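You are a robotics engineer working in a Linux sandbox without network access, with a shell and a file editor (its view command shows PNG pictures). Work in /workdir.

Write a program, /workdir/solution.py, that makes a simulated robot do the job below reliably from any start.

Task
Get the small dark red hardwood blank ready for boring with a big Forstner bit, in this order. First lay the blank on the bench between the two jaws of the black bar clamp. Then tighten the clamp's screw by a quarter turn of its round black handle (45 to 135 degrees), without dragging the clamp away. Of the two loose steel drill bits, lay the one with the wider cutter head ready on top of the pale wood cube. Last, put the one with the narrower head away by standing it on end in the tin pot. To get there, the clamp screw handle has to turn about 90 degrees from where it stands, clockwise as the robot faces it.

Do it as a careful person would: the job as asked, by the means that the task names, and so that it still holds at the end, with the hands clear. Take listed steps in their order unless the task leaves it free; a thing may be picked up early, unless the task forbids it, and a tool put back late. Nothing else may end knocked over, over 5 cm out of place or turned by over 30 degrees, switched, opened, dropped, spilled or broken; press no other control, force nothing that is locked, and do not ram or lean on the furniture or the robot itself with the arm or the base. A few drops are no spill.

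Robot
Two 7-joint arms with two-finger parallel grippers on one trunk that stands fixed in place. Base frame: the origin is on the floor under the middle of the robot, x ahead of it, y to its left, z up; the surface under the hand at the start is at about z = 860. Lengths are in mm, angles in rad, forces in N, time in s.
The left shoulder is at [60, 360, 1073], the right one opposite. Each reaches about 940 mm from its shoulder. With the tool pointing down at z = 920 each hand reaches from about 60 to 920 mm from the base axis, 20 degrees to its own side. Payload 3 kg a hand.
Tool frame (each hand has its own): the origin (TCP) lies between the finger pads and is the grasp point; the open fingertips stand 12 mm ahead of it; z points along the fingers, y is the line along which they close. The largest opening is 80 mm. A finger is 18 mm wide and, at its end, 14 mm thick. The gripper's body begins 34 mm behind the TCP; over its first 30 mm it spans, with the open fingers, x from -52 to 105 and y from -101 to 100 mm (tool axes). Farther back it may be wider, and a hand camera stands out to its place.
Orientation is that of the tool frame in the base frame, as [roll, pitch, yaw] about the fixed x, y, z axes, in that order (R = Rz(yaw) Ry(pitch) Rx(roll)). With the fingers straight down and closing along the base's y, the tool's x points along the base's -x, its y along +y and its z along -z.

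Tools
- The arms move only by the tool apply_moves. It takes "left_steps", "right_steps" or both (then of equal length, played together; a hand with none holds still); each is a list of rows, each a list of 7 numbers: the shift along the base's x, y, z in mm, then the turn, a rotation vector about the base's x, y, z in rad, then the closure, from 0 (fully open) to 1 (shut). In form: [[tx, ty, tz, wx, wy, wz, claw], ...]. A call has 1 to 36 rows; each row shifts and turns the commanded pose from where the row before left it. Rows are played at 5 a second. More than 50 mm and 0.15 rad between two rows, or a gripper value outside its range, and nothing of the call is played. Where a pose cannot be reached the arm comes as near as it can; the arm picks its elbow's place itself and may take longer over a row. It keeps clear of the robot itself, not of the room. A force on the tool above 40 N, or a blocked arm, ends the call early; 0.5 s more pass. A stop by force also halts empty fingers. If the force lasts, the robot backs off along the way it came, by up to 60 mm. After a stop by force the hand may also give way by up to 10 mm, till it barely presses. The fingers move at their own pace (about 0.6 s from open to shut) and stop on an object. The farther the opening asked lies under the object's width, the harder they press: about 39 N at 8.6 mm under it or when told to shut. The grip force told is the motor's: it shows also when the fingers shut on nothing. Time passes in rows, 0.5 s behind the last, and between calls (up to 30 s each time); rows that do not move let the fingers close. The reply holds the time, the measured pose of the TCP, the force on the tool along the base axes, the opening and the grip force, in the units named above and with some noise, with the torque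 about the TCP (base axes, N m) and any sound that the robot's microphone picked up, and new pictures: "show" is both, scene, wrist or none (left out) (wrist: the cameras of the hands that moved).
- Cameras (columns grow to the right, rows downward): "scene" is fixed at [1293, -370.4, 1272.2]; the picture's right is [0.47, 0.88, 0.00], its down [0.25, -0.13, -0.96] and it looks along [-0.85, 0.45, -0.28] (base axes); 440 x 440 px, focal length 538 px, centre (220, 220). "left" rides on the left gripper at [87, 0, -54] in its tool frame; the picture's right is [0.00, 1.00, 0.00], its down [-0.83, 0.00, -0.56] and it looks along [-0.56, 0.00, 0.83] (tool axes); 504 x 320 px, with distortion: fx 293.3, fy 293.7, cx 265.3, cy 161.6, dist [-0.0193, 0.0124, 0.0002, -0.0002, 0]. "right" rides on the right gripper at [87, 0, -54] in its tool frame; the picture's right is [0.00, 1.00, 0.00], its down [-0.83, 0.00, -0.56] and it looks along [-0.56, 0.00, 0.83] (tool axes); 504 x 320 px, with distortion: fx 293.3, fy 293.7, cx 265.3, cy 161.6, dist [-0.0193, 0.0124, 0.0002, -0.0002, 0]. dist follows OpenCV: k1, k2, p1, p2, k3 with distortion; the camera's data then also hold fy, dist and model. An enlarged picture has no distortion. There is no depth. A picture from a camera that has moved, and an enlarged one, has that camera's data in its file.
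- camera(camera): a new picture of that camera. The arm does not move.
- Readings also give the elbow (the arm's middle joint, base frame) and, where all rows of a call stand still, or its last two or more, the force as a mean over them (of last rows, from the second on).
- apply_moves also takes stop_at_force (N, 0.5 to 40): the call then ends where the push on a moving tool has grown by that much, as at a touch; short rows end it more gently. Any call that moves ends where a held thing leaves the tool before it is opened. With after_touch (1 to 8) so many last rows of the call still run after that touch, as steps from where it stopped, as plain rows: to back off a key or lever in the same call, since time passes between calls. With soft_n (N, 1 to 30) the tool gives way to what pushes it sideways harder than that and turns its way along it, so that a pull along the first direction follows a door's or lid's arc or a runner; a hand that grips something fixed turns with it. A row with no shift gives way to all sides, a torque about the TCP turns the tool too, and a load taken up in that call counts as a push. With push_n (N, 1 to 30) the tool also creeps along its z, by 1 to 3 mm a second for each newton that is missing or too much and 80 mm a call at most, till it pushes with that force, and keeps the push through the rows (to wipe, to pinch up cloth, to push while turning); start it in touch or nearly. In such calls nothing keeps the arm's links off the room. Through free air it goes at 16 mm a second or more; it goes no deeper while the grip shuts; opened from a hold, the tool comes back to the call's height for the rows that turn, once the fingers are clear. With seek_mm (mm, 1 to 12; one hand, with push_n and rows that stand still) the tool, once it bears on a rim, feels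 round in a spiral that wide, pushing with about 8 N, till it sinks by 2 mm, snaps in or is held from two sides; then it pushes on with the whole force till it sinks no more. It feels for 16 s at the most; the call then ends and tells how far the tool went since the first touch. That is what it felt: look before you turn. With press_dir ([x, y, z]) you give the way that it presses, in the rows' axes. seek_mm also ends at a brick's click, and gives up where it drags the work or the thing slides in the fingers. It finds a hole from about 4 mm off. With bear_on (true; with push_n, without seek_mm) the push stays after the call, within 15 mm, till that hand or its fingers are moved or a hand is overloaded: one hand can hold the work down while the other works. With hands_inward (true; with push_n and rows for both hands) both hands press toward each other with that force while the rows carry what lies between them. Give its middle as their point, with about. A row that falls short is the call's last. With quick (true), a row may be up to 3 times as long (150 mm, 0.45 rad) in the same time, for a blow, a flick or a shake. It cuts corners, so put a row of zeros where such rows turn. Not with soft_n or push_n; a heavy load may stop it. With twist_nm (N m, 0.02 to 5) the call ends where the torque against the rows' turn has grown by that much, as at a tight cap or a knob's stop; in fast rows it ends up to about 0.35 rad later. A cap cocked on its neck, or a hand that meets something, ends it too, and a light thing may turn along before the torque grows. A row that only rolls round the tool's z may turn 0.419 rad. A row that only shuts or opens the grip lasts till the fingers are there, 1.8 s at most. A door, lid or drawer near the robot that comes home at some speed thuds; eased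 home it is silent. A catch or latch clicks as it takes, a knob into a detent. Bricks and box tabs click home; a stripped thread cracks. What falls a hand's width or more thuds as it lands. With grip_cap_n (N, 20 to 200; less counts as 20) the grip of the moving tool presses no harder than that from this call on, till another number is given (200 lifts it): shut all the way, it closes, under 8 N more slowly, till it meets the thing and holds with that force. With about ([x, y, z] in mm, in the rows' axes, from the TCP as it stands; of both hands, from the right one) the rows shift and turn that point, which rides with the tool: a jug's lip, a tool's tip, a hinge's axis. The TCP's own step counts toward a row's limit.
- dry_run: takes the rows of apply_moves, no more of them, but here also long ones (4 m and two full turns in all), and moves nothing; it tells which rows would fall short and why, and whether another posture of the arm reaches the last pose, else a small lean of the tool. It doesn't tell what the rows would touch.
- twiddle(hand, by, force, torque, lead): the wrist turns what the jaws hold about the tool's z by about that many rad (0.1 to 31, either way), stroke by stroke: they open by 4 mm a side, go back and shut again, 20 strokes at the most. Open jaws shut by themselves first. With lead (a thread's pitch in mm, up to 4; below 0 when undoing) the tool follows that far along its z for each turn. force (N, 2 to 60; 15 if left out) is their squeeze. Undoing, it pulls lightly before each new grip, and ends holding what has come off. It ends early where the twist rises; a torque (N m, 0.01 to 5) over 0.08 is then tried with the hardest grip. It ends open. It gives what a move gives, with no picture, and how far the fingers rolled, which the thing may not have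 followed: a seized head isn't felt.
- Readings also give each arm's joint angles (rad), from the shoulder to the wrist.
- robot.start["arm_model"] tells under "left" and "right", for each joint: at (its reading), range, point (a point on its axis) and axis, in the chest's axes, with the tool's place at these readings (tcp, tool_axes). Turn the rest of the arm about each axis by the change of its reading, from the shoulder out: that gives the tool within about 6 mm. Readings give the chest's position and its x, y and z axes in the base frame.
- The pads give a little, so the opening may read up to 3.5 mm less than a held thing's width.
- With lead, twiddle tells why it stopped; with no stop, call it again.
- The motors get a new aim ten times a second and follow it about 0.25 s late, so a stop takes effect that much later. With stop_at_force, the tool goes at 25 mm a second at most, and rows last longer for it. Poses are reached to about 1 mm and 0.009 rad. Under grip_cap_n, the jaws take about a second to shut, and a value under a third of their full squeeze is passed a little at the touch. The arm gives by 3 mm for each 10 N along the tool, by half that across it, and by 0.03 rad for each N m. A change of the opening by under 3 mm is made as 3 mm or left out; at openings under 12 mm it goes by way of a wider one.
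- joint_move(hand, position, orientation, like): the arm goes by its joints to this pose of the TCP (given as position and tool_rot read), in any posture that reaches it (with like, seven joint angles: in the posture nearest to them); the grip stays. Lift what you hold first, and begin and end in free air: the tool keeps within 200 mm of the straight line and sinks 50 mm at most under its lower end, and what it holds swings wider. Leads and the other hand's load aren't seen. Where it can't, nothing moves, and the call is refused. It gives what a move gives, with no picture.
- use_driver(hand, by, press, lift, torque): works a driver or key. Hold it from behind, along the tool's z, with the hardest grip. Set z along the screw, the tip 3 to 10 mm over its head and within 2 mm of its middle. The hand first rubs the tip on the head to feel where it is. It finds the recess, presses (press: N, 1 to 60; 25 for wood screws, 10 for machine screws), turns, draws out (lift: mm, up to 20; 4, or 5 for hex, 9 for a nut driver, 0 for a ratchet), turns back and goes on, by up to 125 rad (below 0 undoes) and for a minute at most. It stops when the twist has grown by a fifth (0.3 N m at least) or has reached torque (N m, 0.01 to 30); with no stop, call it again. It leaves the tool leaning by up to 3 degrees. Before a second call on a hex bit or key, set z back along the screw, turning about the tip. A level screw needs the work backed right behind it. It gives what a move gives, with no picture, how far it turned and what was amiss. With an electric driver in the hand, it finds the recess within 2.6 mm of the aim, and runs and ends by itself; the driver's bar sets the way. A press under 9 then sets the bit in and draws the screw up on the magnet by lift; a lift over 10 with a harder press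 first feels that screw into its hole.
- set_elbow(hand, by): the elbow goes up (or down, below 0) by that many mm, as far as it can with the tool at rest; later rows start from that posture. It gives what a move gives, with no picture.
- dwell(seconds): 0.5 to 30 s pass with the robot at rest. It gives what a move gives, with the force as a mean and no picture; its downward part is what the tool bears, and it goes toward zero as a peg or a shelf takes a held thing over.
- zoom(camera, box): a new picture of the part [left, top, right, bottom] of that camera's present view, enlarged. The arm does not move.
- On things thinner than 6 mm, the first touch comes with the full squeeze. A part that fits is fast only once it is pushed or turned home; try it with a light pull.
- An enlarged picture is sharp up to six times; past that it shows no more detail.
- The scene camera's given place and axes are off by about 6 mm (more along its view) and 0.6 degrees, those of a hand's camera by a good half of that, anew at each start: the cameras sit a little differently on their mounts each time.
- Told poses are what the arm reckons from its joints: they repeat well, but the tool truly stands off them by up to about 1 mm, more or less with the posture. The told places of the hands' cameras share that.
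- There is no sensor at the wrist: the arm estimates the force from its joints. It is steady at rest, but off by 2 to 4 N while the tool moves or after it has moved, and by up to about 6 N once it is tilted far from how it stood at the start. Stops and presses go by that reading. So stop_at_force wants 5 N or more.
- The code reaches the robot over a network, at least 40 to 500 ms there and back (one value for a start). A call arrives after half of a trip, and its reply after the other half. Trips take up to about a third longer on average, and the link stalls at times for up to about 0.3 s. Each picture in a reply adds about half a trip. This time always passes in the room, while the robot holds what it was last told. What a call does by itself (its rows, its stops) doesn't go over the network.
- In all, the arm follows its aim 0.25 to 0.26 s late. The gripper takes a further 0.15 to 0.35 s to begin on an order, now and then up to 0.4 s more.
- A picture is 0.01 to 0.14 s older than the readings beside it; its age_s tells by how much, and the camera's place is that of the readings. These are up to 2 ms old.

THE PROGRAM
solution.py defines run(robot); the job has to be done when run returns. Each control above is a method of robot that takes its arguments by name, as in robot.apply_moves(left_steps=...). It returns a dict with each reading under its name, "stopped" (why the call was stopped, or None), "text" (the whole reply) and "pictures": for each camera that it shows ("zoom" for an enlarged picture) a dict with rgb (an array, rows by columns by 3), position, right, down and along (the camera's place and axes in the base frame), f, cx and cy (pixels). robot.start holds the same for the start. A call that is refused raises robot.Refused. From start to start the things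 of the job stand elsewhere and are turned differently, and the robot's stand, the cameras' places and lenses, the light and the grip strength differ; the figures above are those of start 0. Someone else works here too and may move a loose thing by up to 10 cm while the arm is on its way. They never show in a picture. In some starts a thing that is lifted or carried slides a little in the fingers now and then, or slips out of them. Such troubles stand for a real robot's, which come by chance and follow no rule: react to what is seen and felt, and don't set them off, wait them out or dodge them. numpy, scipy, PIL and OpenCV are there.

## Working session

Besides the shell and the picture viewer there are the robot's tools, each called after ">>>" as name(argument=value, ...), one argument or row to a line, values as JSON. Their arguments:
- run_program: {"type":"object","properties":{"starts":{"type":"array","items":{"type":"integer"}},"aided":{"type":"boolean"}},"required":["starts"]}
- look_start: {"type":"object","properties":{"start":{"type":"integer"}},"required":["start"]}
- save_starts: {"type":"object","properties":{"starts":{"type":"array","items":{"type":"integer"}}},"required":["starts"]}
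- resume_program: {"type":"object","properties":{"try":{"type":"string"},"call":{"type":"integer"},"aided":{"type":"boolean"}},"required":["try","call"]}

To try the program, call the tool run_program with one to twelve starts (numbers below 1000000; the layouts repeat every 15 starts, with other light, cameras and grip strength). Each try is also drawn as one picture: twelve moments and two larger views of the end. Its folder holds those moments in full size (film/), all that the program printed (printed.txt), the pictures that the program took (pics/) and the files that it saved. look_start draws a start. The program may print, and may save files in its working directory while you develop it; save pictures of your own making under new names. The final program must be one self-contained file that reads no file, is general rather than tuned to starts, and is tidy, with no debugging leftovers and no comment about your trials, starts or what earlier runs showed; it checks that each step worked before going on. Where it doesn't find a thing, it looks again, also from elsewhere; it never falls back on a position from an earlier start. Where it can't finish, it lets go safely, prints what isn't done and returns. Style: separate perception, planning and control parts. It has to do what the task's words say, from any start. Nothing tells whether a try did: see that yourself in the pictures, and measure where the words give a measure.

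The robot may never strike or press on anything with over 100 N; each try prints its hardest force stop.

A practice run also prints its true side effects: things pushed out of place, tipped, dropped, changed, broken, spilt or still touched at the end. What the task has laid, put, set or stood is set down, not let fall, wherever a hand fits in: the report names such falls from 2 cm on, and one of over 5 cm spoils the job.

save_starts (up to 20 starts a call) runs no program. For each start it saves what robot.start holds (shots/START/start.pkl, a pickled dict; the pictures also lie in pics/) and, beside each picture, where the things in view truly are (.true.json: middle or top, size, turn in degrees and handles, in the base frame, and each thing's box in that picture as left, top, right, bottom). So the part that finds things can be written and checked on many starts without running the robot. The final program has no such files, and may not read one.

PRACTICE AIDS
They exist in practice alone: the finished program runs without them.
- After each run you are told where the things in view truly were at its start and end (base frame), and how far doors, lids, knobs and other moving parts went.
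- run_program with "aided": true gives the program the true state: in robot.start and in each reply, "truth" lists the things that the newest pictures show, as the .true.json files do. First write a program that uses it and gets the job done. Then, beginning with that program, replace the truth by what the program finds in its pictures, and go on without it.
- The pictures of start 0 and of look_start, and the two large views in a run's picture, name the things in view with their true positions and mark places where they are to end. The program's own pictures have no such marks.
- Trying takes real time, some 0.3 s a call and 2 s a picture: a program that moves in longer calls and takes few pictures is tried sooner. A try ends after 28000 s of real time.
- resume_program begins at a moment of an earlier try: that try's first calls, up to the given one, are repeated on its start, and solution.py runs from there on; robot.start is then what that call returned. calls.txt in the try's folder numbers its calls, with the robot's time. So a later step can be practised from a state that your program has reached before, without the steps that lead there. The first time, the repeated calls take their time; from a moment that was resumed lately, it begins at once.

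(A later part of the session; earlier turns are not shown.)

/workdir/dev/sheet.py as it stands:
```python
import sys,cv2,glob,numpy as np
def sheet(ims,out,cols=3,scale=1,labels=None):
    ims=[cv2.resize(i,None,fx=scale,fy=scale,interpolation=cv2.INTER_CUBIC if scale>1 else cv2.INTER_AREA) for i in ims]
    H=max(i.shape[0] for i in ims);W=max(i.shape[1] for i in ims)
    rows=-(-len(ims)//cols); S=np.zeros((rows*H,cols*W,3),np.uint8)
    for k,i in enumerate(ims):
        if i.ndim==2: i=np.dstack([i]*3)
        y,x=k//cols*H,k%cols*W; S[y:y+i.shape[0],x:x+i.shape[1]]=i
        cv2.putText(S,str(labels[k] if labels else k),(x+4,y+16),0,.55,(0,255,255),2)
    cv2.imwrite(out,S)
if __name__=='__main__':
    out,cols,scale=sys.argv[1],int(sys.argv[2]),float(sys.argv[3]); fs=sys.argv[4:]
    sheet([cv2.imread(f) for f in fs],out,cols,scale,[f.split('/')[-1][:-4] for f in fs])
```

>>> run_program(
  starts=[150,301,452,603,754,905,1056,1207,1358,1509,1660,1811],
  aided=false,
)

```text
start 150: the program ran to its end; ended at 280 s after 110 calls; force stops 0; side effects: none; picture: runs/018_start150/film.png
truly, at the start (base frame, mm): red hardwood blank middle [600.0, 118.0, 870.0], turned 24.0 degrees; clamp jaws top [585.0, 186.0, 859.0], turned 180.0 degrees; clamp screw handle middle [427.0, 184.0, 874.0], turned to 0.0 degrees (shut 0.0, open 2880.0); 35 mm Forstner bit middle [508.0, 58.0, 872.0], turned -90.0 degrees; marked block top top [465.0, -56.0, 925.0], turned -118.0 degrees; 20 mm Forstner bit middle [713.0, 89.0, 868.0], turned -90.0 degrees; tin pot middle [897.0, -14.0, 910.0], turned 67.0 degrees; drill quill middle [640.0, 600.0, 1274.0], slid to -0.0 (shut 0.0, open 60.0); Forstner bit middle [640.0, 600.0, 1179.0], turned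 to 0.0 degrees (shut 0.0, open 360.0); feed lever middle [741.0, 655.0, 1310.0], turned to -0.0 degrees (shut 0.0, open 160.0); drill table middle [639.0, 607.0, 1000.0], slid to -0.0 (shut -4.0, open 60.0); green marker middle [518.0, -157.0, 866.0], turned -118.0 degrees; opener plate middle [577.0, -107.0, 861.0], turned -70.0 degrees; orange marker cap middle [606.0, -73.0, 866.0], turned -169.0 degrees; marked wood block middle [465.0, -56.0, 893.0], turned -118.0 degrees; belt cover middle [640.0, 728.0, 1436.0], turned to -0.0 degrees (shut 0.0, open 100.0)
truly, at the end (base frame, mm): red hardwood blank middle [587.0, 182.0, 870.0], turned -2.0 degrees; clamp jaws top [585.0, 190.0, 859.0], turned -178.0 degrees; clamp screw handle middle [429.0, 184.0, 874.0], turned to 93.1 degrees (shut 0.0, open 2880.0); 35 mm Forstner bit middle [465.0, -56.0, 937.0], turned -43.0 degrees; marked block top top [465.0, -56.0, 925.0], turned -118.0 degrees; 20 mm Forstner bit middle [899.0, -10.0, 909.0], turned -173.0 degrees; speed dial middle [647.0, 539.0, 1284.0], turned to -55.0 degrees (shut -55.0, open 55.0); Forstner bit middle [640.0, 600.0, 1179.0], turned to 0.0 degrees (shut 0.0, open 360.0); drill quill middle [640.0, 600.0, 1274.0], slid to -0.0 (shut 0.0, open 60.0); clamp release tab middle [473.0, 239.0, 875.0], turned to -0.0 degrees (shut 0.0, open 7.0); sanding block middle [465.0, 570.0, 875.0], turned -84.0 degrees; sliding jaw middle [499.0, 233.0, 875.0], slid to 1.5 (shut 100.0, open -60.0); drill table middle [639.0, 607.0, 1000.0], slid to -0.0 (shut -4.0, open 60.0); swivel pad middle [530.0, 187.0, 874.0], slid to 0.8 (shut -1.0, open 25.0); table crank middle [543.0, 735.0, 1017.0], turned to -0.0 degrees (shut -180.0, open 2700.0); green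 marker middle [518.0, -157.0, 866.0], turned -118.0 degrees
truly, parts that move: clamp screw handle turns from 0 (shut) to 2880 (open) degrees: 0 at the start, 0 to 93.1 on the way, 93.1 at the end; drill quill slides from 0 (shut) to 60 (open) mm: -0 at the start, -0 to -0 on the way, -0 at the end; Forstner bit turns from 0 (shut) to 360 (open) degrees: 0 at the start, 0 to 0 on the way, 0 at the end; feed lever turns from 0 (shut) to 160 (open) degrees: -0 at the start, -0 to -0 on the way, -0 at the end; drill table slides from -4 (shut) to 60 (open) mm: -0 at the start, -0 to -0 on the way, -0 at the end; belt cover turns from 0 (shut) to 100 (open) degrees: -0 at the start, -0 to -0 on the way, -0 at the end; clamp release tab turns from 0 (shut) to 7 (open) degrees: -0 at the start, -0 to -0 on the way, -0 at the end; sliding jaw slides from 100 (shut) to -60 (open) mm: -0 at the start, -0 to 1.5 on the way, 1.5 at the end
The job is done.

start 301: the program ran to its end; ended at 306 s after 113 calls; force stops 0; side effects: none; picture: runs/018_start301/film.png
truly, at the start (base frame, mm): red hardwood blank middle [643.0, -46.0, 870.0], turned -102.0 degrees; clamp jaws top [635.0, 136.0, 859.0], turned 180.0 degrees; clamp screw handle middle [477.0, 134.0, 874.0], turned to 0.0 degrees (shut 0.0, open 2880.0); 35 mm Forstner bit middle [558.0, 8.0, 872.0], turned -90.0 degrees; marked block top top [515.0, -106.0, 925.0], turned -118.0 degrees; 20 mm Forstner bit middle [763.0, 39.0, 868.0], turned -90.0 degrees; tin pot middle [848.0, 280.0, 910.0], turned -159.0 degrees; speed dial middle [697.0, 489.0, 1284.0], turned to -55.0 degrees (shut -55.0, open 55.0); marked wood block middle [515.0, -106.0, 893.0], turned -118.0 degrees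; drill press power switch middle [669.0, 496.0, 1338.0], turned to -14.0 degrees (shut -14.0, open 14.0); green marker middle [568.0, -207.0, 866.0], turned -118.0 degrees; drill press lamp switch middle [711.0, 496.0, 1342.0], turned to -14.0 degrees (shut -14.0, open 14.0); Forstner bit middle [690.0, 550.0, 1179.0], turned to 0.0 degrees (shut 0.0, open 360.0); opener plate middle [627.0, -157.0, 861.0], turned -70.0 degrees; orange marker cap middle [656.0, -123.0, 866.0], turned -169.0 degrees; clamp release tab middle [523.0, 187.0, 875.0], turned to -0.0 degrees (shut 0.0, open 7.0)
truly, at the end (base frame, mm): red hardwood blank middle [636.0, 133.0, 870.0], turned 179.0 degrees; clamp jaws top [634.0, 137.0, 859.0], turned -180.0 degrees; clamp screw handle middle [478.0, 134.0, 874.0], turned to 89.8 degrees (shut 0.0, open 2880.0); 35 mm Forstner bit middle [514.0, -106.0, 937.0], turned -41.0 degrees; marked block top top [515.0, -106.0, 925.0], turned -118.0 degrees; tin pot middle [848.0, 280.0, 910.0], turned -159.0 degrees; drill press power switch middle [669.0, 496.0, 1338.0], turned to -14.0 degrees (shut -14.0, open 14.0); speed dial middle [697.0, 489.0, 1284.0], turned to -55.0 degrees (shut -55.0, open 55.0); Forstner bit middle [690.0, 550.0, 1179.0], turned to 0.0 degrees (shut 0.0, open 360.0); sanding block middle [515.0, 520.0, 875.0], turned -84.0 degrees; drill quill middle [690.0, 550.0, 1274.0], slid to -0.0 (shut 0.0, open 60.0); drill press lamp switch middle [711.0, 496.0, 1342.0], turned to -14.0 degrees (shut -14.0, open 14.0); clamp release tab middle [523.0, 188.0, 875.0], turned to -0.0 degrees (shut 0.0, open 7.0); table crank middle [593.0, 685.0, 1017.0], turned to -0.0 degrees (shut -180.0, open 2700.0); drill table middle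 [689.0, 557.0, 1000.0], slid to -0.0 (shut -4.0, open 60.0); sliding jaw middle [549.0, 181.0, 875.0], slid to 0.3 (shut 100.0, open -60.0)
truly, parts that move: clamp screw handle turns from 0 (shut) to 2880 (open) degrees: 0 at the start, 0 to 89.8 on the way, 89.8 at the end; speed dial turns from -55 (shut) to 55 (open) degrees: -55 at the start, -55 to -55 on the way, -55 at the end; drill press power switch turns from -14 (shut) to 14 (open) degrees: -14 at the start, -14 to -14 on the way, -14 at the end; drill press lamp switch turns from -14 (shut) to 14 (open) degrees: -14 at the start, -14 to -14 on the way, -14 at the end; Forstner bit turns from 0 (shut) to 360 (open) degrees: 0 at the start, 0 to 0 on the way, 0 at the end; clamp release tab turns from 0 (shut) to 7 (open) degrees: -0 at the start, -0 to -0 on the way, -0 at the end; swivel pad slides from -1 (shut) to 25 (open) mm: 0 at the start, 0 to 0.7 on the way, 0.7 at the end; drill quill slides from 0 (shut) to 60 (open) mm: -0 at the start, -0 to -0 on the way, -0 at the end
The job is done.

start 452: the program ran to its end; ended at 290 s after 112 calls; force stops 0; side effects: none; picture: runs/018_start452/film.png
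truly, at the start (base frame, mm): red hardwood blank middle [636.0, 11.0, 870.0], turned 83.0 degrees; clamp jaws top [635.0, 186.0, 859.0], turned 180.0 degrees; clamp screw handle middle [477.0, 184.0, 874.0], turned to 0.0 degrees (shut 0.0, open 2880.0); 35 mm Forstner bit middle [558.0, 58.0, 872.0], turned -90.0 degrees; marked block top top [541.0, -63.0, 925.0], turned 85.0 degrees; 20 mm Forstner bit middle [763.0, 89.0, 868.0], turned -90.0 degrees; tin pot middle [748.0, 350.0, 910.0], turned -7.0 degrees; marked wood block middle [541.0, -63.0, 893.0], turned 85.0 degrees; orange marker cap middle [656.0, -73.0, 866.0], turned -169.0 degrees; Forstner bit middle [690.0, 600.0, 1179.0], turned to 0.0 degrees (shut 0.0, open 360.0); opener plate middle [627.0, -107.0, 861.0], turned -70.0 degrees; green marker middle [568.0, -157.0, 866.0], turned -118.0 degrees; opener plate middle [713.0, -57.0, 863.0], turned -20.0 degrees; opener plate middle [703.0, -3.0, 863.0], turned 110.0 degrees; clamp release tab middle [523.0, 237.0, 875.0], turned to -0.0 degrees (shut 0.0, open 7.0); opener plate middle [749.0, -32.0, 863.0], turned -130.0 degrees
truly, at the end (base frame, mm): red hardwood blank middle [633.0, 182.0, 870.0], turned 179.0 degrees; clamp jaws top [636.0, 186.0, 859.0], turned 180.0 degrees; clamp screw handle middle [480.0, 185.0, 874.0], turned to 92.5 degrees (shut 0.0, open 2880.0); 35 mm Forstner bit middle [542.0, -63.0, 937.0], turned -108.0 degrees; marked block top top [541.0, -63.0, 925.0], turned 85.0 degrees; 20 mm Forstner bit middle [753.0, 351.0, 909.0], turned 179.0 degrees; tin pot middle [748.0, 350.0, 910.0], turned -7.0 degrees; clamp release tab middle [525.0, 239.0, 875.0], turned to -0.0 degrees (shut 0.0, open 7.0);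 sanding block middle [515.0, 570.0, 875.0], turned -84.0 degrees; sliding jaw middle [552.0, 231.0, 875.0], slid to 1.2 (shut 100.0, open -60.0)
truly, parts that move: clamp screw handle turns from 0 (shut) to 2880 (open) degrees: 0 at the start, 0 to 92.5 on the way, 92.5 at the end; Forstner bit turns from 0 (shut) to 360 (open) degrees: 0 at the start, 0 to 0 on the way, 0 at the end; clamp release tab turns from 0 (shut) to 7 (open) degrees: -0 at the start, -0 to -0 on the way, -0 at the end; swivel pad slides from -1 (shut) to 25 (open) mm: 0 at the start, 0 to 0.8 on the way, 0.8 at the end; sliding jaw slides from 100 (shut) to -60 (open) mm: -0 at the start, -0 to 1.2 on the way, 1.2 at the end; drill table slides from -4 (shut) to 60 (open) mm: -0 at the start, -0 to -0 on the way, -0 at the end
The job is done.

start 603: the program ran to its end; ended at 314 s after 113 calls; force stops 0; side effects: none; picture: runs/018_start603/film.png
truly, at the start (base frame, mm): red hardwood blank middle [698.0, -45.0, 870.0], turned 89.0 degrees; clamp jaws top [685.0, 86.0, 859.0], turned 180.0 degrees; clamp screw handle middle [527.0, 84.0, 874.0], turned to 0.0 degrees (shut 0.0, open 2880.0); 35 mm Forstner bit middle [608.0, -42.0, 872.0], turned -90.0 degrees; marked block top top [565.0, -156.0, 925.0], turned -118.0 degrees; 20 mm Forstner bit middle [813.0, -11.0, 868.0], turned -90.0 degrees; tin pot middle [848.0, 79.0, 910.0], turned -81.0 degrees; clamp release tab middle [573.0, 138.0, 875.0], turned to -0.0 degrees (shut 0.0, open 7.0); sliding jaw middle [599.0, 131.0, 875.0], slid to -0.0 (shut 100.0, open -60.0); swivel pad middle [628.0, 84.0, 874.0], slid to 0.0 (shut -1.0, open 25.0); bar clamp middle [637.0, 116.0, 875.0], turned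 180.0 degrees; drill table middle [739.0, 507.0, 1000.0], slid to -0.0 (shut -4.0, open 60.0); marked wood block middle [565.0, -156.0, 893.0], turned -118.0 degrees; sanding block middle [565.0, 470.0, 875.0], turned -84.0 degrees; green marker middle [618.0, -257.0, 866.0], turned -118.0 degrees
truly, at the end (base frame, mm): red hardwood blank middle [686.0, 82.0, 870.0], turned -2.0 degrees; clamp jaws top [684.0, 87.0, 859.0], turned -180.0 degrees; clamp screw handle middle [527.0, 85.0, 874.0], turned to 91.5 degrees (shut 0.0, open 2880.0); 35 mm Forstner bit middle [564.0, -156.0, 937.0], turned -42.0 degrees; marked block top top [565.0, -156.0, 925.0], turned -118.0 degrees; 20 mm Forstner bit middle [851.0, 77.0, 909.0], turned 142.0 degrees; tin pot middle [848.0, 79.0, 910.0], turned -80.0 degrees; sanding block middle [565.0, 470.0, 875.0], turned -84.0 degrees; marked wood block middle [565.0, -156.0, 893.0], turned -118.0 degrees
truly, parts that move: clamp screw handle turns from 0 (shut) to 2880 (open) degrees: 0 at the start, 0 to 91.5 on the way, 91.5 at the end; clamp release tab turns from 0 (shut) to 7 (open) degrees: -0 at the start, -0 to -0 on the way, -0 at the end; sliding jaw slides from 100 (shut) to -60 (open) mm: -0 at the start, -0.2 to 0.2 on the way, 0.2 at the end; swivel pad slides from -1 (shut) to 25 (open) mm: 0 at the start, 0 to 0.8 on the way, 0.8 at the end; drill table slides from -4 (shut) to 60 (open) mm: -0 at the start, -0 to -0 on the way, -0 at the end
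The job is done.

start 754: the program ran to its end; ended at 285 s after 113 calls; force stops 0; side effects: none; picture: runs/018_start754/film.png
truly, at the start (base frame, mm): red hardwood blank middle [655.0, -47.0, 870.0], turned -14.0 degrees; clamp jaws top [635.0, 86.0, 859.0], turned 180.0 degrees; clamp screw handle middle [477.0, 84.0, 874.0], turned to 0.0 degrees (shut 0.0, open 2880.0); 35 mm Forstner bit middle [558.0, -42.0, 872.0], turned -90.0 degrees; marked block top top [515.0, -156.0, 925.0], turned -118.0 degrees; 20 mm Forstner bit middle [763.0, -11.0, 868.0], turned -90.0 degrees; tin pot middle [927.0, 235.0, 910.0], turned 21.0 degrees; speed dial middle [697.0, 439.0, 1284.0], turned to -55.0 degrees (shut -55.0, open 55.0); drill press power switch middle [669.0, 446.0, 1338.0], turned to -14.0 degrees (shut -14.0, open 14.0); Forstner bit middle [690.0, 500.0, 1179.0], turned to 0.0 degrees (shut 0.0, open 360.0); drill press lamp switch middle [711.0, 446.0, 1342.0], turned to -14.0 degrees (shut -14.0, open 14.0); drill quill middle [690.0, 500.0, 1274.0], slid to -0.0 (shut 0.0, open 60.0); drill table middle [689.0, 507.0, 1000.0], slid to -0.0 (shut -4.0, open 60.0); orange marker cap middle [656.0, -173.0, 866.0], turned -169.0 degrees; sliding jaw middle [549.0, 130.0, 875.0], slid to -0.0 (shut 100.0, open -60.0); bar clamp middle [587.0, 116.0, 875.0], turned 180.0 degrees
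truly, at the end (base frame, mm): red hardwood blank middle [638.0, 82.0, 870.0], turned 179.0 degrees; clamp jaws top [634.0, 86.0, 859.0], turned 179.0 degrees; clamp screw handle middle [478.0, 86.0, 874.0], turned to 91.4 degrees (shut 0.0, open 2880.0); 35 mm Forstner bit middle [516.0, -157.0, 937.0], turned -42.0 degrees; marked block top top [515.0, -156.0, 925.0], turned -118.0 degrees; 20 mm Forstner bit middle [931.0, 234.0, 909.0], turned 158.0 degrees; tin pot middle [927.0, 235.0, 910.0], turned 21.0 degrees; drill press power switch middle [669.0, 446.0, 1338.0], turned to -14.0 degrees (shut -14.0, open 14.0); Forstner bit middle [690.0, 500.0, 1179.0], turned to 0.0 degrees (shut 0.0, open 360.0); speed dial middle [697.0, 439.0, 1284.0], turned to -55.0 degrees (shut -55.0, open 55.0); drill quill middle [690.0, 500.0, 1274.0], slid to -0.0 (shut 0.0, open 60.0); sanding block middle [515.0, 470.0, 875.0], turned -84.0 degrees; table crank middle [593.0, 635.0, 1017.0], turned to -0.0 degrees (shut -180.0, open 2700.0); drill press lamp switch middle [711.0, 446.0, 1342.0], turned to -14.0 degrees (shut -14.0, open 14.0); drill table middle [689.0, 507.0, 1000.0], slid to -0.0 (shut -4.0, open 60.0); marked wood block middle [515.0, -156.0, 893.0], turned -118.0 degrees
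truly, parts that move: clamp screw handle turns from 0 (shut) to 2880 (open) degrees: 0 at the start, 0 to 91.4 on the way, 91.4 at the end; speed dial turns from -55 (shut) to 55 (open) degrees: -55 at the start, -55 to -55 on the way, -55 at the end; drill press power switch turns from -14 (shut) to 14 (open) degrees: -14 at the start, -14 to -14 on the way, -14 at the end; Forstner bit turns from 0 (shut) to 360 (open) degrees: 0 at the start, 0 to 0 on the way, 0 at the end; drill press lamp switch turns from -14 (shut) to 14 (open) degrees: -14 at the start, -14 to -14 on the way, -14 at the end; drill quill slides from 0 (shut) to 60 (open) mm: -0 at the start, -0 to -0 on the way, -0 at the end; drill table slides from -4 (shut) to 60 (open) mm: -0 at the start, -0 to -0 on the way, -0 at the end; sliding jaw slides from 100 (shut) to -60 (open) mm: -0 at the start, -0 to 0.6 on the way, 0.5 at the end
The job is done.

start 905: the program ran to its end; ended at 277 s after 113 calls; force stops 0; side effects: none; picture: runs/018_start905/film.png
truly, at the start (base frame, mm): red hardwood blank middle [591.0, 96.0, 870.0], turned 64.0 degrees; clamp jaws top [596.0, 277.0, 859.0], turned -174.0 degrees; clamp screw handle middle [440.0, 257.0, 874.0], turned to 0.0 degrees (shut 0.0, open 2880.0); 35 mm Forstner bit middle [508.0, 58.0, 872.0], turned -90.0 degrees; marked block top top [465.0, -56.0, 925.0], turned -118.0 degrees; 20 mm Forstner bit middle [713.0, 89.0, 868.0], turned -90.0 degrees; tin pot middle [884.0, 22.0, 910.0], turned 105.0 degrees; speed dial middle [647.0, 539.0, 1284.0], turned to -55.0 degrees (shut -55.0, open 55.0); drill press power switch middle [619.0, 546.0, 1338.0], turned to -14.0 degrees (shut -14.0, open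 14.0); drill press lamp switch middle [661.0, 546.0, 1342.0], turned to -14.0 degrees (shut -14.0, open 14.0); drill quill middle [640.0, 600.0, 1274.0], slid to -0.0 (shut 0.0, open 60.0); Forstner bit middle [640.0, 600.0, 1179.0], turned to 0.0 degrees (shut 0.0, open 360.0); clamp release tab middle [479.0, 316.0, 875.0], turned to -0.0 degrees (shut 0.0, open 7.0); sliding jaw middle [506.0, 312.0, 875.0], slid to -0.0 (shut 100.0, open -60.0); swivel pad middle [540.0, 268.0, 874.0], slid to 0.0 (shut -1.0, open 25.0); drill table middle [639.0, 607.0, 1000.0], slid to -0.0 (shut -4.0, open 60.0)
truly, at the end (base frame, mm): red hardwood blank middle [597.0, 273.0, 870.0], turned 6.0 degrees; clamp jaws top [596.0, 279.0, 859.0], turned -173.0 degrees; clamp screw handle middle [441.0, 258.0, 874.0], turned to 91.9 degrees (shut 0.0, open 2880.0); 35 mm Forstner bit middle [463.0, -56.0, 937.0], turned -41.0 degrees; marked block top top [465.0, -56.0, 925.0], turned -118.0 degrees; 20 mm Forstner bit middle [886.0, 22.0, 909.0], turned 142.0 degrees; tin pot middle [884.0, 22.0, 910.0], turned 105.0 degrees; drill press power switch middle [619.0, 546.0, 1338.0], turned to -14.0 degrees (shut -14.0, open 14.0); speed dial middle [647.0, 539.0, 1284.0], turned to -55.0 degrees (shut -55.0, open 55.0); clamp release tab middle [480.0, 317.0, 875.0], turned to -0.0 degrees (shut 0.0, open 7.0); Forstner bit middle [640.0, 600.0, 1179.0], turned to 0.0 degrees (shut 0.0, open 360.0); sliding jaw middle [507.0, 313.0, 875.0], slid to 0.4 (shut 100.0, open -60.0); drill quill middle [640.0, 600.0, 1274.0], slid to -0.0 (shut 0.0, open 60.0); drill press lamp switch middle [661.0, 546.0, 1342.0], turned to -14.0 degrees (shut -14.0, open 14.0); sanding block middle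 [465.0, 570.0, 875.0], turned -84.0 degrees; swivel pad middle [542.0, 270.0, 874.0], slid to 0.8 (shut -1.0, open 25.0)
truly, parts that move: clamp screw handle turns from 0 (shut) to 2880 (open) degrees: 0 at the start, 0 to 92 on the way, 91.9 at the end; speed dial turns from -55 (shut) to 55 (open) degrees: -55 at the start, -55 to -55 on the way, -55 at the end; drill press power switch turns from -14 (shut) to 14 (open) degrees: -14 at the start, -14 to -14 on the way, -14 at the end; drill press lamp switch turns from -14 (shut) to 14 (open) degrees: -14 at the start, -14 to -14 on the way, -14 at the end; drill quill slides from 0 (shut) to 60 (open) mm: -0 at the start, -0 to -0 on the way, -0 at the end; Forstner bit turns from 0 (shut) to 360 (open) degrees: 0 at the start, 0 to 0 on the way, 0 at the end; clamp release tab turns from 0 (shut) to 7 (open) degrees: -0 at the start, -0 to -0 on the way, -0 at the end; sliding jaw slides from 100 (shut) to -60 (open) mm: -0 at the start, -0 to 0.5 on the way, 0.4 at the end
The job is done.

start 1056: the program ran to its end; ended at 317 s after 113 calls; force stops 0; side effects: none; picture: runs/018_start1056/film.png
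truly, at the start (base frame, mm): red hardwood blank middle [566.0, -18.0, 870.0], turned -173.0 degrees; clamp jaws top [585.0, 186.0, 859.0], turned 180.0 degrees; clamp screw handle middle [427.0, 184.0, 874.0], turned to 0.0 degrees (shut 0.0, open 2880.0); 35 mm Forstner bit middle [508.0, 58.0, 872.0], turned -90.0 degrees; marked block top top [465.0, -56.0, 925.0], turned -118.0 degrees; 20 mm Forstner bit middle [713.0, 89.0, 868.0], turned -90.0 degrees; tin pot middle [746.0, 342.0, 910.0], turned -41.0 degrees; speed dial middle [647.0, 539.0, 1284.0], turned to -55.0 degrees (shut -55.0, open 55.0); drill press power switch middle [619.0, 546.0, 1338.0], turned to -14.0 degrees (shut -14.0, open 14.0); drill press lamp switch middle [661.0, 546.0, 1342.0], turned to -14.0 degrees (shut -14.0, open 14.0); drill quill middle [640.0, 600.0, 1274.0], slid to -0.0 (shut 0.0, open 60.0); Forstner bit middle [640.0, 600.0, 1179.0], turned to 0.0 degrees (shut 0.0, open 360.0); feed lever middle [741.0, 655.0, 1310.0], turned to -0.0 degrees (shut 0.0, open 160.0); drill table middle [639.0, 607.0, 1000.0], slid to -0.0 (shut -4.0, open 60.0); marked wood block middle [465.0, -56.0, 893.0], turned -118.0 degrees; orange marker cap middle [606.0, -73.0, 866.0], turned -169.0 degrees
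truly, at the end (base frame, mm): red hardwood blank middle [583.0, 183.0, 870.0], turned 0.0 degrees; clamp jaws top [585.0, 187.0, 859.0], turned -180.0 degrees; clamp screw handle middle [430.0, 184.0, 874.0], turned to 91.1 degrees (shut 0.0, open 2880.0); 35 mm Forstner bit middle [465.0, -58.0, 937.0], turned -41.0 degrees; marked block top top [465.0, -56.0, 925.0], turned -118.0 degrees; 20 mm Forstner bit middle [756.0, 345.0, 909.0], turned 180.0 degrees; tin pot middle [746.0, 342.0, 910.0], turned -41.0 degrees; drill press power switch middle [619.0, 546.0, 1338.0], turned to -14.0 degrees (shut -14.0, open 14.0); speed dial middle [647.0, 539.0, 1284.0], turned to -55.0 degrees (shut -55.0, open 55.0); Forstner bit middle [640.0, 600.0, 1179.0], turned to 0.0 degrees (shut 0.0, open 360.0); drill quill middle [640.0, 600.0, 1274.0], slid to -0.0 (shut 0.0, open 60.0); clamp release tab middle [474.0, 238.0, 875.0], turned to -0.0 degrees (shut 0.0, open 7.0); drill press lamp switch middle [661.0, 546.0, 1342.0], turned to -14.0 degrees (shut -14.0, open 14.0); sanding block middle [465.0, 570.0, 875.0], turned -84.0 degrees; sliding jaw middle [501.0, 231.0, 875.0], slid to 0.9 (shut 100.0, open -60.0); drill table middle [639.0, 607.0, 1000.0], slid to -0.0 (shut -4.0, open 60.0)
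truly, parts that move: clamp screw handle turns from 0 (shut) to 2880 (open) degrees: 0 at the start, 0 to 91.6 on the way, 91.1 at the end; speed dial turns from -55 (shut) to 55 (open) degrees: -55 at the start, -55 to -55 on the way, -55 at the end; drill press power switch turns from -14 (shut) to 14 (open) degrees: -14 at the start, -14 to -14 on the way, -14 at the end; drill press lamp switch turns from -14 (shut) to 14 (open) degrees: -14 at the start, -14 to -14 on the way, -14 at the end; drill quill slides from 0 (shut) to 60 (open) mm: -0 at the start, -0 to -0 on the way, -0 at the end; Forstner bit turns from 0 (shut) to 360 (open) degrees: 0 at the start, 0 to 0 on the way, 0 at the end; feed lever turns from 0 (shut) to 160 (open) degrees: -0 at the start, -0 to -0 on the way, -0 at the end; drill table slides from -4 (shut) to 60 (open) mm: -0 at the start, -0 to -0 on the way, -0 at the end
The job is done.

start 1207: the program ran to its end; ended at 298 s after 112 calls; force stops 0; side effects: none; picture: runs/018_start1207/film.png
truly, at the start (base frame, mm): red hardwood blank middle [635.0, -2.0, 870.0], turned -70.0 degrees; clamp jaws top [635.0, 136.0, 859.0], turned 180.0 degrees; clamp screw handle middle [477.0, 134.0, 874.0], turned to 0.0 degrees (shut 0.0, open 2880.0); 35 mm Forstner bit middle [558.0, 8.0, 872.0], turned -90.0 degrees; marked block top top [488.0, -100.0, 925.0], turned 1.0 degrees; 20 mm Forstner bit middle [763.0, 39.0, 868.0], turned -90.0 degrees; tin pot middle [958.0, -123.0, 910.0], turned -136.0 degrees; drill press power switch middle [669.0, 496.0, 1338.0], turned to -14.0 degrees (shut -14.0, open 14.0); Forstner bit middle [690.0, 550.0, 1179.0], turned to 0.0 degrees (shut 0.0, open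 360.0); marked wood block middle [488.0, -100.0, 893.0], turned 1.0 degrees; green marker middle [568.0, -207.0, 866.0], turned -118.0 degrees; opener plate middle [627.0, -157.0, 861.0], turned -70.0 degrees; orange marker cap middle [656.0, -123.0, 866.0], turned -169.0 degrees; feed lever middle [791.0, 605.0, 1310.0], turned to -0.0 degrees (shut 0.0, open 160.0); opener plate middle [713.0, -107.0, 863.0], turned -20.0 degrees; opener plate middle [703.0, -53.0, 863.0], turned 110.0 degrees
truly, at the end (base frame, mm): red hardwood blank middle [635.0, 134.0, 870.0], turned 179.0 degrees; clamp jaws top [634.0, 136.0, 859.0], turned 180.0 degrees; clamp screw handle middle [478.0, 134.0, 874.0], turned to 90.0 degrees (shut 0.0, open 2880.0); 35 mm Forstner bit middle [490.0, -100.0, 937.0], turned -16.0 degrees; marked block top top [488.0, -100.0, 925.0], turned 1.0 degrees; 20 mm Forstner bit middle [960.0, -122.0, 909.0], turned 179.0 degrees; tin pot middle [959.0, -123.0, 910.0], turned -136.0 degrees; drill press power switch middle [669.0, 496.0, 1338.0], turned to -14.0 degrees (shut -14.0, open 14.0); sanding block middle [515.0, 520.0, 875.0], turned -84.0 degrees; clamp release tab middle [523.0, 188.0, 875.0], turned to -0.0 degrees (shut 0.0, open 7.0); table crank middle [593.0, 685.0, 1017.0], turned to -0.0 degrees (shut -180.0, open 2700.0); drill table middle [689.0, 557.0, 1000.0], slid to -0.0 (shut -4.0, open 60.0); sliding jaw middle [550.0, 181.0, 875.0], slid to 0.4 (shut 100.0, open -60.0); green marker middle [568.0, -207.0, 866.0], turned -118.0 degrees; marked wood block middle [488.0, -100.0, 893.0], turned 1.0 degrees
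truly, parts that move: clamp screw handle turns from 0 (shut) to 2880 (open) degrees: 0 at the start, 0 to 90 on the way, 90 at the end; drill press power switch turns from -14 (shut) to 14 (open) degrees: -14 at the start, -14 to -14 on the way, -14 at the end; Forstner bit turns from 0 (shut) to 360 (open) degrees: 0 at the start, 0 to 0 on the way, 0 at the end; feed lever turns from 0 (shut) to 160 (open) degrees: -0 at the start, -0 to -0 on the way, -0 at the end; swivel pad slides from -1 (shut) to 25 (open) mm: 0 at the start, 0 to 0.7 on the way, 0.7 at the end; sliding jaw slides from 100 (shut) to -60 (open) mm: -0 at the start, -0 to 0.4 on the way, 0.4 at the end; clamp release tab turns from 0 (shut) to 7 (open) degrees: -0 at the start, -0 to -0 on the way, -0 at the end; table crank turns from -180 (shut) to 2700 (open) degrees: -0 at the start, -0 to -0 on the way, -0 at the end
The job is done.

start 1358: the program ran to its end; ended at 337 s after 114 calls; force stops 0; side effects: none; picture: runs/018_start1358/film.png
truly, at the start (base frame, mm): red hardwood blank middle [643.0, 7.0, 870.0], turned -63.0 degrees; clamp jaws top [636.0, 152.0, 859.0], turned 177.0 degrees; clamp screw handle middle [478.0, 157.0, 874.0], turned to 0.0 degrees (shut 0.0, open 2880.0); 35 mm Forstner bit middle [558.0, -42.0, 872.0], turned -90.0 degrees; marked block top top [541.0, -156.0, 925.0], turned 154.0 degrees; 20 mm Forstner bit middle [763.0, -11.0, 868.0], turned -90.0 degrees; tin pot middle [827.0, 186.0, 910.0], turned -48.0 degrees; speed dial middle [697.0, 439.0, 1284.0], turned to -55.0 degrees (shut -55.0, open 55.0); drill press power switch middle [669.0, 446.0, 1338.0], turned to -14.0 degrees (shut -14.0, open 14.0); Forstner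 bit middle [690.0, 500.0, 1179.0], turned to 0.0 degrees (shut 0.0, open 360.0); drill quill middle [690.0, 500.0, 1274.0], slid to -0.0 (shut 0.0, open 60.0); drill press lamp switch middle [711.0, 446.0, 1342.0], turned to -14.0 degrees (shut -14.0, open 14.0); drill table middle [689.0, 507.0, 1000.0], slid to -0.0 (shut -4.0, open 60.0); clamp release tab middle [526.0, 209.0, 875.0], turned to -0.0 degrees (shut 0.0, open 7.0); sliding jaw middle [552.0, 201.0, 875.0], slid to -0.0 (shut 100.0, open -60.0); sanding block middle [515.0, 470.0, 875.0], turned -84.0 degrees
truly, at the end (base frame, mm): red hardwood blank middle [634.0, 147.0, 870.0], turned 178.0 degrees; clamp jaws top [637.0, 155.0, 859.0], turned 178.0 degrees; clamp screw handle middle [480.0, 158.0, 874.0], turned to 89.0 degrees (shut 0.0, open 2880.0); 35 mm Forstner bit middle [539.0, -154.0, 937.0], turned -40.0 degrees; marked block top top [541.0, -156.0, 925.0], turned 154.0 degrees; 20 mm Forstner bit middle [831.0, 184.0, 909.0], turned 149.0 degrees; tin pot middle [827.0, 186.0, 910.0], turned -48.0 degrees; drill press power switch middle [669.0, 446.0, 1338.0], turned to -14.0 degrees (shut -14.0, open 14.0); Forstner bit middle [690.0, 500.0, 1179.0], turned to 0.0 degrees (shut 0.0, open 360.0); speed dial middle [697.0, 439.0, 1284.0], turned to -55.0 degrees (shut -55.0, open 55.0); drill quill middle [690.0, 500.0, 1274.0], slid to -0.0 (shut 0.0, open 60.0); sanding block middle [515.0, 470.0, 875.0], turned -84.0 degrees; table crank middle [593.0, 635.0, 1017.0], turned to -0.0 degrees (shut -180.0, open 2700.0); drill press lamp switch middle [711.0, 446.0, 1342.0], turned to -14.0 degrees (shut -14.0, open 14.0); clamp release tab middle [527.0, 210.0, 875.0], turned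 to -0.0 degrees (shut 0.0, open 7.0); drill table middle [689.0, 507.0, 1000.0], slid to -0.0 (shut -4.0, open 60.0)
truly, parts that move: clamp screw handle turns from 0 (shut) to 2880 (open) degrees: 0 at the start, 0 to 89 on the way, 89 at the end; speed dial turns from -55 (shut) to 55 (open) degrees: -55 at the start, -55 to -55 on the way, -55 at the end; drill press power switch turns from -14 (shut) to 14 (open) degrees: -14 at the start, -14 to -14 on the way, -14 at the end; Forstner bit turns from 0 (shut) to 360 (open) degrees: 0 at the start, 0 to 0 on the way, 0 at the end; drill quill slides from 0 (shut) to 60 (open) mm: -0 at the start, -0 to -0 on the way, -0 at the end; drill press lamp switch turns from -14 (shut) to 14 (open) degrees: -14 at the start, -14 to -14 on the way, -14 at the end; drill table slides from -4 (shut) to 60 (open) mm: -0 at the start, -0 to -0 on the way, -0 at the end; clamp release tab turns from 0 (shut) to 7 (open) degrees: -0 at the start, -0 to -0 on the way, -0 at the end
The job is done.

start 1509: the program ran to its end; ended at 287 s after 113 calls; force stops 0; side effects: none; picture: runs/018_start1509/film.png
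truly, at the start (base frame, mm): red hardwood blank middle [702.0, 41.0, 870.0], turned 29.0 degrees; clamp jaws top [685.0, 136.0, 859.0], turned 180.0 degrees; clamp screw handle middle [527.0, 134.0, 874.0], turned to 0.0 degrees (shut 0.0, open 2880.0); 35 mm Forstner bit middle [608.0, 8.0, 872.0], turned -90.0 degrees; marked block top top [594.0, -104.0, 925.0], turned -148.0 degrees; 20 mm Forstner bit middle [813.0, 39.0, 868.0], turned -90.0 degrees; tin pot middle [846.0, 263.0, 910.0], turned -107.0 degrees; marked wood block middle [594.0, -104.0, 893.0], turned -148.0 degrees; green marker middle [618.0, -207.0, 866.0], turned -118.0 degrees; clamp release tab middle [573.0, 188.0, 875.0], turned to -0.0 degrees (shut 0.0, open 7.0); sliding jaw middle [599.0, 181.0, 875.0], slid to -0.0 (shut 100.0, open -60.0); opener plate middle [677.0, -157.0, 861.0], turned -70.0 degrees; sanding block middle [565.0, 520.0, 875.0], turned -84.0 degrees; orange marker cap middle [706.0, -123.0, 866.0], turned -169.0 degrees; drill table middle [739.0, 557.0, 1000.0], slid to -0.0 (shut -4.0, open 60.0); swivel pad middle [628.0, 134.0, 874.0], slid to 0.0 (shut -1.0, open 25.0)
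truly, at the end (base frame, mm): red hardwood blank middle [686.0, 132.0, 870.0], turned 0.0 degrees; clamp jaws top [685.0, 137.0, 859.0], turned -180.0 degrees; clamp screw handle middle [529.0, 134.0, 874.0], turned to 87.0 degrees (shut 0.0, open 2880.0); 35 mm Forstner bit middle [591.0, -104.0, 937.0], turned -73.0 degrees; marked block top top [594.0, -104.0, 925.0], turned -148.0 degrees; 20 mm Forstner bit middle [849.0, 263.0, 909.0], turned 157.0 degrees; tin pot middle [846.0, 263.0, 910.0], turned -107.0 degrees; clamp release tab middle [574.0, 188.0, 875.0], turned to -0.0 degrees (shut 0.0, open 7.0)
truly, parts that move: clamp screw handle turns from 0 (shut) to 2880 (open) degrees: 0 at the start, 0 to 87 on the way, 87 at the end; clamp release tab turns from 0 (shut) to 7 (open) degrees: -0 at the start, -0 to -0 on the way, -0 at the end; sliding jaw slides from 100 (shut) to -60 (open) mm: -0 at the start, -0 to 0.7 on the way, 0.7 at the end; drill table slides from -4 (shut) to 60 (open) mm: -0 at the start, -0 to -0 on the way, -0 at the end; swivel pad slides from -1 (shut) to 25 (open) mm: 0 at the start, 0 to 0.7 on the way, 0.7 at the end
The job is done.

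start 1660: the program ran to its end; ended at 298 s after 113 calls; force stops 0; side effects: none; picture: runs/018_start1660/film.png
truly, at the start (base frame, mm): red hardwood blank middle [605.0, 30.0, 870.0], turned 165.0 degrees; clamp jaws top [585.0, 136.0, 859.0], turned 180.0 degrees; clamp screw handle middle [427.0, 134.0, 874.0], turned to 0.0 degrees (shut 0.0, open 2880.0); 35 mm Forstner bit middle [508.0, 8.0, 872.0], turned -90.0 degrees; marked block top top [465.0, -106.0, 925.0], turned -118.0 degrees; 20 mm Forstner bit middle [713.0, 39.0, 868.0], turned -90.0 degrees; tin pot middle [732.0, 279.0, 910.0], turned -167.0 degrees; Forstner bit middle [640.0, 550.0, 1179.0], turned to 0.0 degrees (shut 0.0, open 360.0); marked wood block middle [465.0, -106.0, 893.0], turned -118.0 degrees; drill table middle [639.0, 557.0, 1000.0], slid to -0.0 (shut -4.0, open 60.0); orange marker cap middle [606.0, -123.0, 866.0], turned -169.0 degrees; opener plate middle [577.0, -157.0, 861.0], turned -70.0 degrees; green marker middle [518.0, -207.0, 866.0], turned -118.0 degrees; clamp release tab middle [473.0, 188.0, 875.0], turned to -0.0 degrees (shut 0.0, open 7.0); sliding jaw middle [499.0, 180.0, 875.0], slid to -0.0 (shut 100.0, open -60.0); opener plate middle [653.0, -53.0, 863.0], turned 110.0 degrees
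truly, at the end (base frame, mm): red hardwood blank middle [586.0, 131.0, 870.0], turned -2.0 degrees; clamp jaws top [585.0, 139.0, 859.0], turned -180.0 degrees; clamp screw handle middle [428.0, 136.0, 874.0], turned to 89.3 degrees (shut 0.0, open 2880.0); 35 mm Forstner bit middle [463.0, -110.0, 937.0], turned -42.0 degrees; marked block top top [465.0, -106.0, 925.0], turned -118.0 degrees; 20 mm Forstner bit middle [736.0, 280.0, 909.0], turned 172.0 degrees; tin pot middle [732.0, 279.0, 910.0], turned -167.0 degrees; drill table middle [639.0, 557.0, 1000.0], slid to -0.0 (shut -4.0, open 60.0); clamp release tab middle [473.0, 190.0, 875.0], turned to -0.0 degrees (shut 0.0, open 7.0); sliding jaw middle [500.0, 183.0, 875.0], slid to 0.3 (shut 100.0, open -60.0); green marker middle [518.0, -207.0, 866.0], turned -118.0 degrees; marked wood block middle [465.0, -106.0, 893.0], turned -118.0 degrees
truly, parts that move: clamp screw handle turns from 0 (shut) to 2880 (open) degrees: 0 at the start, 0 to 89.4 on the way, 89.3 at the end; Forstner bit turns from 0 (shut) to 360 (open) degrees: 0 at the start, 0 to 0 on the way, 0 at the end; drill table slides from -4 (shut) to 60 (open) mm: -0 at the start, -0 to -0 on the way, -0 at the end; clamp release tab turns from 0 (shut) to 7 (open) degrees: -0 at the start, -0 to -0 on the way, -0 at the end; sliding jaw slides from 100 (shut) to -60 (open) mm: -0 at the start, -0 to 0.5 on the way, 0.3 at the end; swivel pad slides from -1 (shut) to 25 (open) mm: 0 at the start, 0 to 0.7 on the way, 0.7 at the end
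The job is done.

start 1811: the program ran to its end; ended at 297 s after 113 calls; force stops 0; side effects: none; picture: runs/018_start1811/film.png
truly, at the start (base frame, mm): red hardwood blank middle [585.0, -52.0, 870.0], turned -70.0 degrees; clamp jaws top [585.0, 86.0, 859.0], turned 180.0 degrees; clamp screw handle middle [427.0, 84.0, 874.0], turned to 0.0 degrees (shut 0.0, open 2880.0); 35 mm Forstner bit middle [508.0, -42.0, 872.0], turned -90.0 degrees; marked block top top [506.0, -144.0, 925.0], turned -95.0 degrees; 20 mm Forstner bit middle [713.0, -11.0, 868.0], turned -90.0 degrees; tin pot middle [801.0, 244.0, 910.0], turned -155.0 degrees; speed dial middle [647.0, 439.0, 1284.0], turned to -55.0 degrees (shut -55.0, open 55.0); drill press power switch middle [619.0, 446.0, 1338.0], turned to -14.0 degrees (shut -14.0, open 14.0); clamp release tab middle [473.0, 138.0, 875.0], turned to -0.0 degrees (shut 0.0, open 7.0); sliding jaw middle [499.0, 130.0, 875.0], slid to -0.0 (shut 100.0, open -60.0); drill table middle [639.0, 507.0, 1000.0], slid to -0.0 (shut -4.0, open 60.0); swivel pad middle [528.0, 84.0, 874.0], slid to 0.0 (shut -1.0, open 25.0); bar clamp middle [537.0, 116.0, 875.0], turned 180.0 degrees; marked wood block middle [506.0, -144.0, 893.0], turned -95.0 degrees; green marker middle [518.0, -257.0, 866.0], turned -118.0 degrees
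truly, at the end (base frame, mm): red hardwood blank middle [587.0, 84.0, 870.0], turned 1.0 degrees; clamp jaws top [587.0, 89.0, 859.0], turned -180.0 degrees; clamp screw handle middle [432.0, 86.0, 874.0], turned to 89.9 degrees (shut 0.0, open 2880.0); 35 mm Forstner bit middle [506.0, -142.0, 937.0], turned -112.0 degrees; marked block top top [506.0, -144.0, 925.0], turned -95.0 degrees; 20 mm Forstner bit middle [809.0, 242.0, 909.0], turned 157.0 degrees; tin pot middle [801.0, 244.0, 910.0], turned -155.0 degrees; drill press power switch middle [619.0, 446.0, 1338.0], turned to -14.0 degrees (shut -14.0, open 14.0); speed dial middle [647.0, 439.0, 1284.0], turned to -55.0 degrees (shut -55.0, open 55.0); sanding block middle [465.0, 470.0, 875.0], turned -84.0 degrees; drill table middle [639.0, 507.0, 1000.0], slid to -0.0 (shut -4.0, open 60.0); green marker middle [518.0, -257.0, 866.0], turned -118.0 degrees; marked wood block middle [506.0, -144.0, 893.0], turned -95.0 degrees; clamp release tab middle [477.0, 140.0, 875.0], turned to -0.0 degrees (shut 0.0, open 7.0); sliding jaw middle [503.0, 133.0, 875.0], slid to 1.4 (shut 100.0, open -60.0)
truly, parts that move: clamp screw handle turns from 0 (shut) to 2880 (open) degrees: 0 at the start, 0 to 89.9 on the way, 89.9 at the end; speed dial turns from -55 (shut) to 55 (open) degrees: -55 at the start, -55 to -55 on the way, -55 at the end; drill press power switch turns from -14 (shut) to 14 (open) degrees: -14 at the start, -14 to -14 on the way, -14 at the end; clamp release tab turns from 0 (shut) to 7 (open) degrees: -0 at the start, -0 to -0 on the way, -0 at the end; sliding jaw slides from 100 (shut) to -60 (open) mm: -0 at the start, -0 to 1.5 on the way, 1.4 at the end; drill table slides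 from -4 (shut) to 60 (open) mm: -0 at the start, -0 to -0 on the way, -0 at the end; swivel pad slides from -1 (shut) to 25 (open) mm: 0 at the start, 0 to 0.7 on the way, 0.7 at the end; belt cover turns from 0 (shut) to 100 (open) degrees: -0 at the start, -0 to -0 on the way, -0 at the end
The job is done.
```

View /workdir/runs/018_start301/film.png

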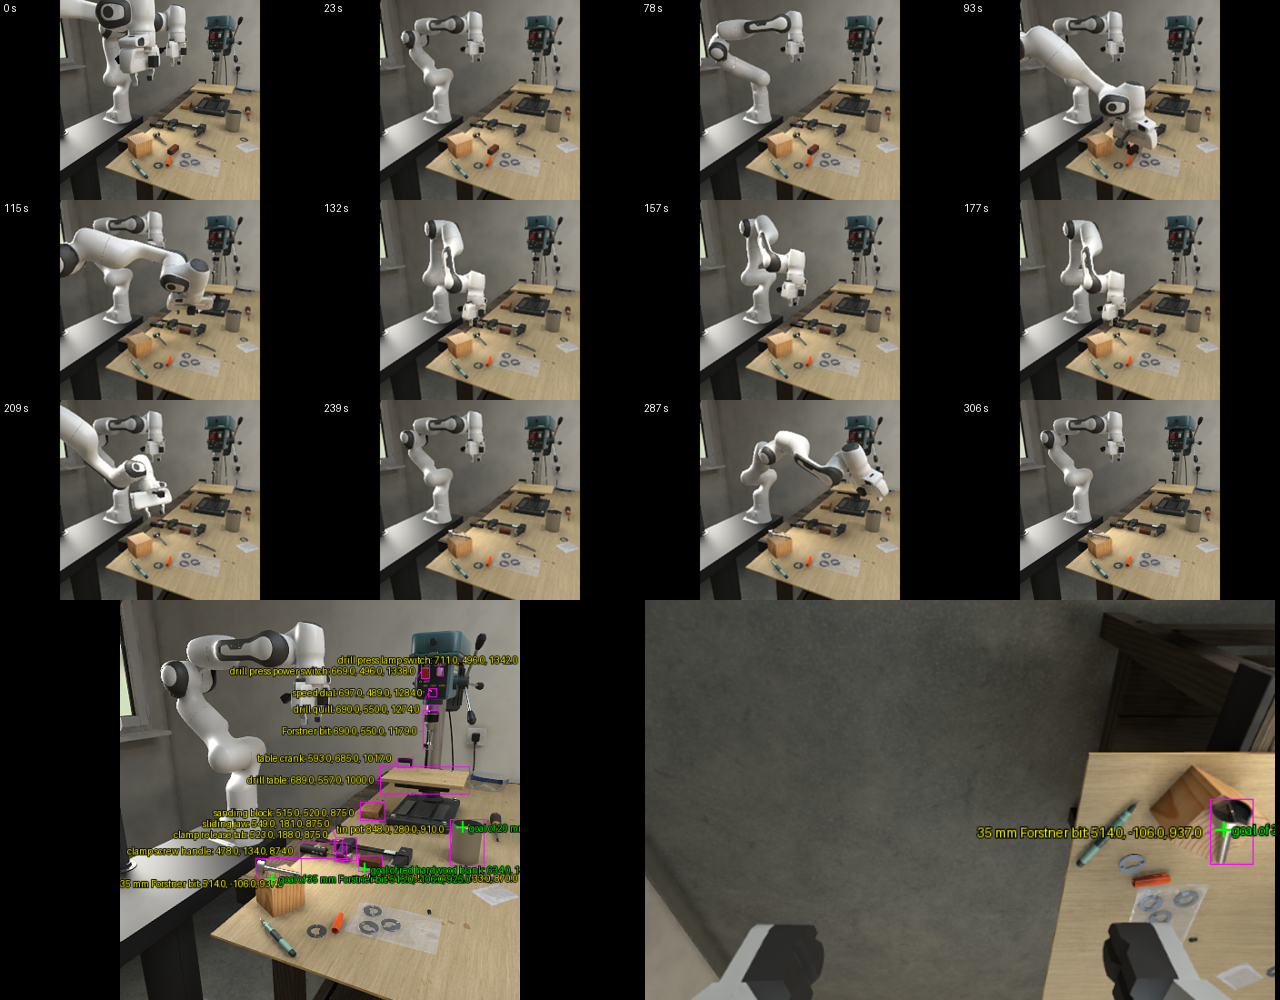

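```bash
cd /workdir && ls runs/018_start301 runs/018_start301/pics | grep -v json | tr '\n' ' '; tail -22 runs/018_start301/calls.txt | cut -c1-150
```

```text
runs/018_start301: calls.txt film film.png pics printed.txt solution.py  runs/018_start301/pics: 000_left.png 000_right.png 000_scene.png 003_right.png 006_right.png 008_right.png 013_left.png 016_left.png 019_left.png 021_left.png 027_right.png 035_right.png 043_right.png 048_left.png 057_left.png 065_left.png 074_left.png 082_left.png 085_left.png 087_left.png 092_right.png 099_right.png 103_right.png 107_right.png 112_left.png 119_left.png 123_left.png 129_left.png 131_left.png 133_left.png 135_left.png 92 256.3 s apply_moves
93 257.9 s apply_moves
94 259.7 s apply_moves
95 266.9 s apply_moves
96 267.2 s camera
97 271.1 s apply_moves
98 274.1 s apply_moves
99 274.4 s camera
100 278.4 s apply_moves
101 280.0 s apply_moves
102 281.5 s apply_moves
103 287.4 s apply_moves
104 287.7 s camera
105 290.4 s apply_moves
106 290.9 s camera
107 293.2 s apply_moves
108 293.4 s camera
109 296.3 s apply_moves
110 296.6 s camera
111 298.6 s apply_moves
112 303.6 s apply_moves
113 305.9 s joint_move
```

```bash
cd /workdir && cat > dev/pots.py <<'E'
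import sys,glob,cv2,numpy as np
sys.path.insert(0,'dev')
from sheet import sheet
ims=[];lab=[]
for r in sorted(glob.glob('runs/%s_*'%sys.argv[1]),key=lambda r:int(r.split('start')[1])):
    f=sorted(glob.glob(r+'/pics/*.png'))[-4]
    ims.append(cv2.resize(cv2.imread(f)[60:260,165:365],None,fx=1.3,fy=1.3)); lab.append(r.split('start')[1])
sheet(ims,'/tmp/a.png',6,1,lab)
E
python3 dev/pots.py 018
```

```text
(no output)
```

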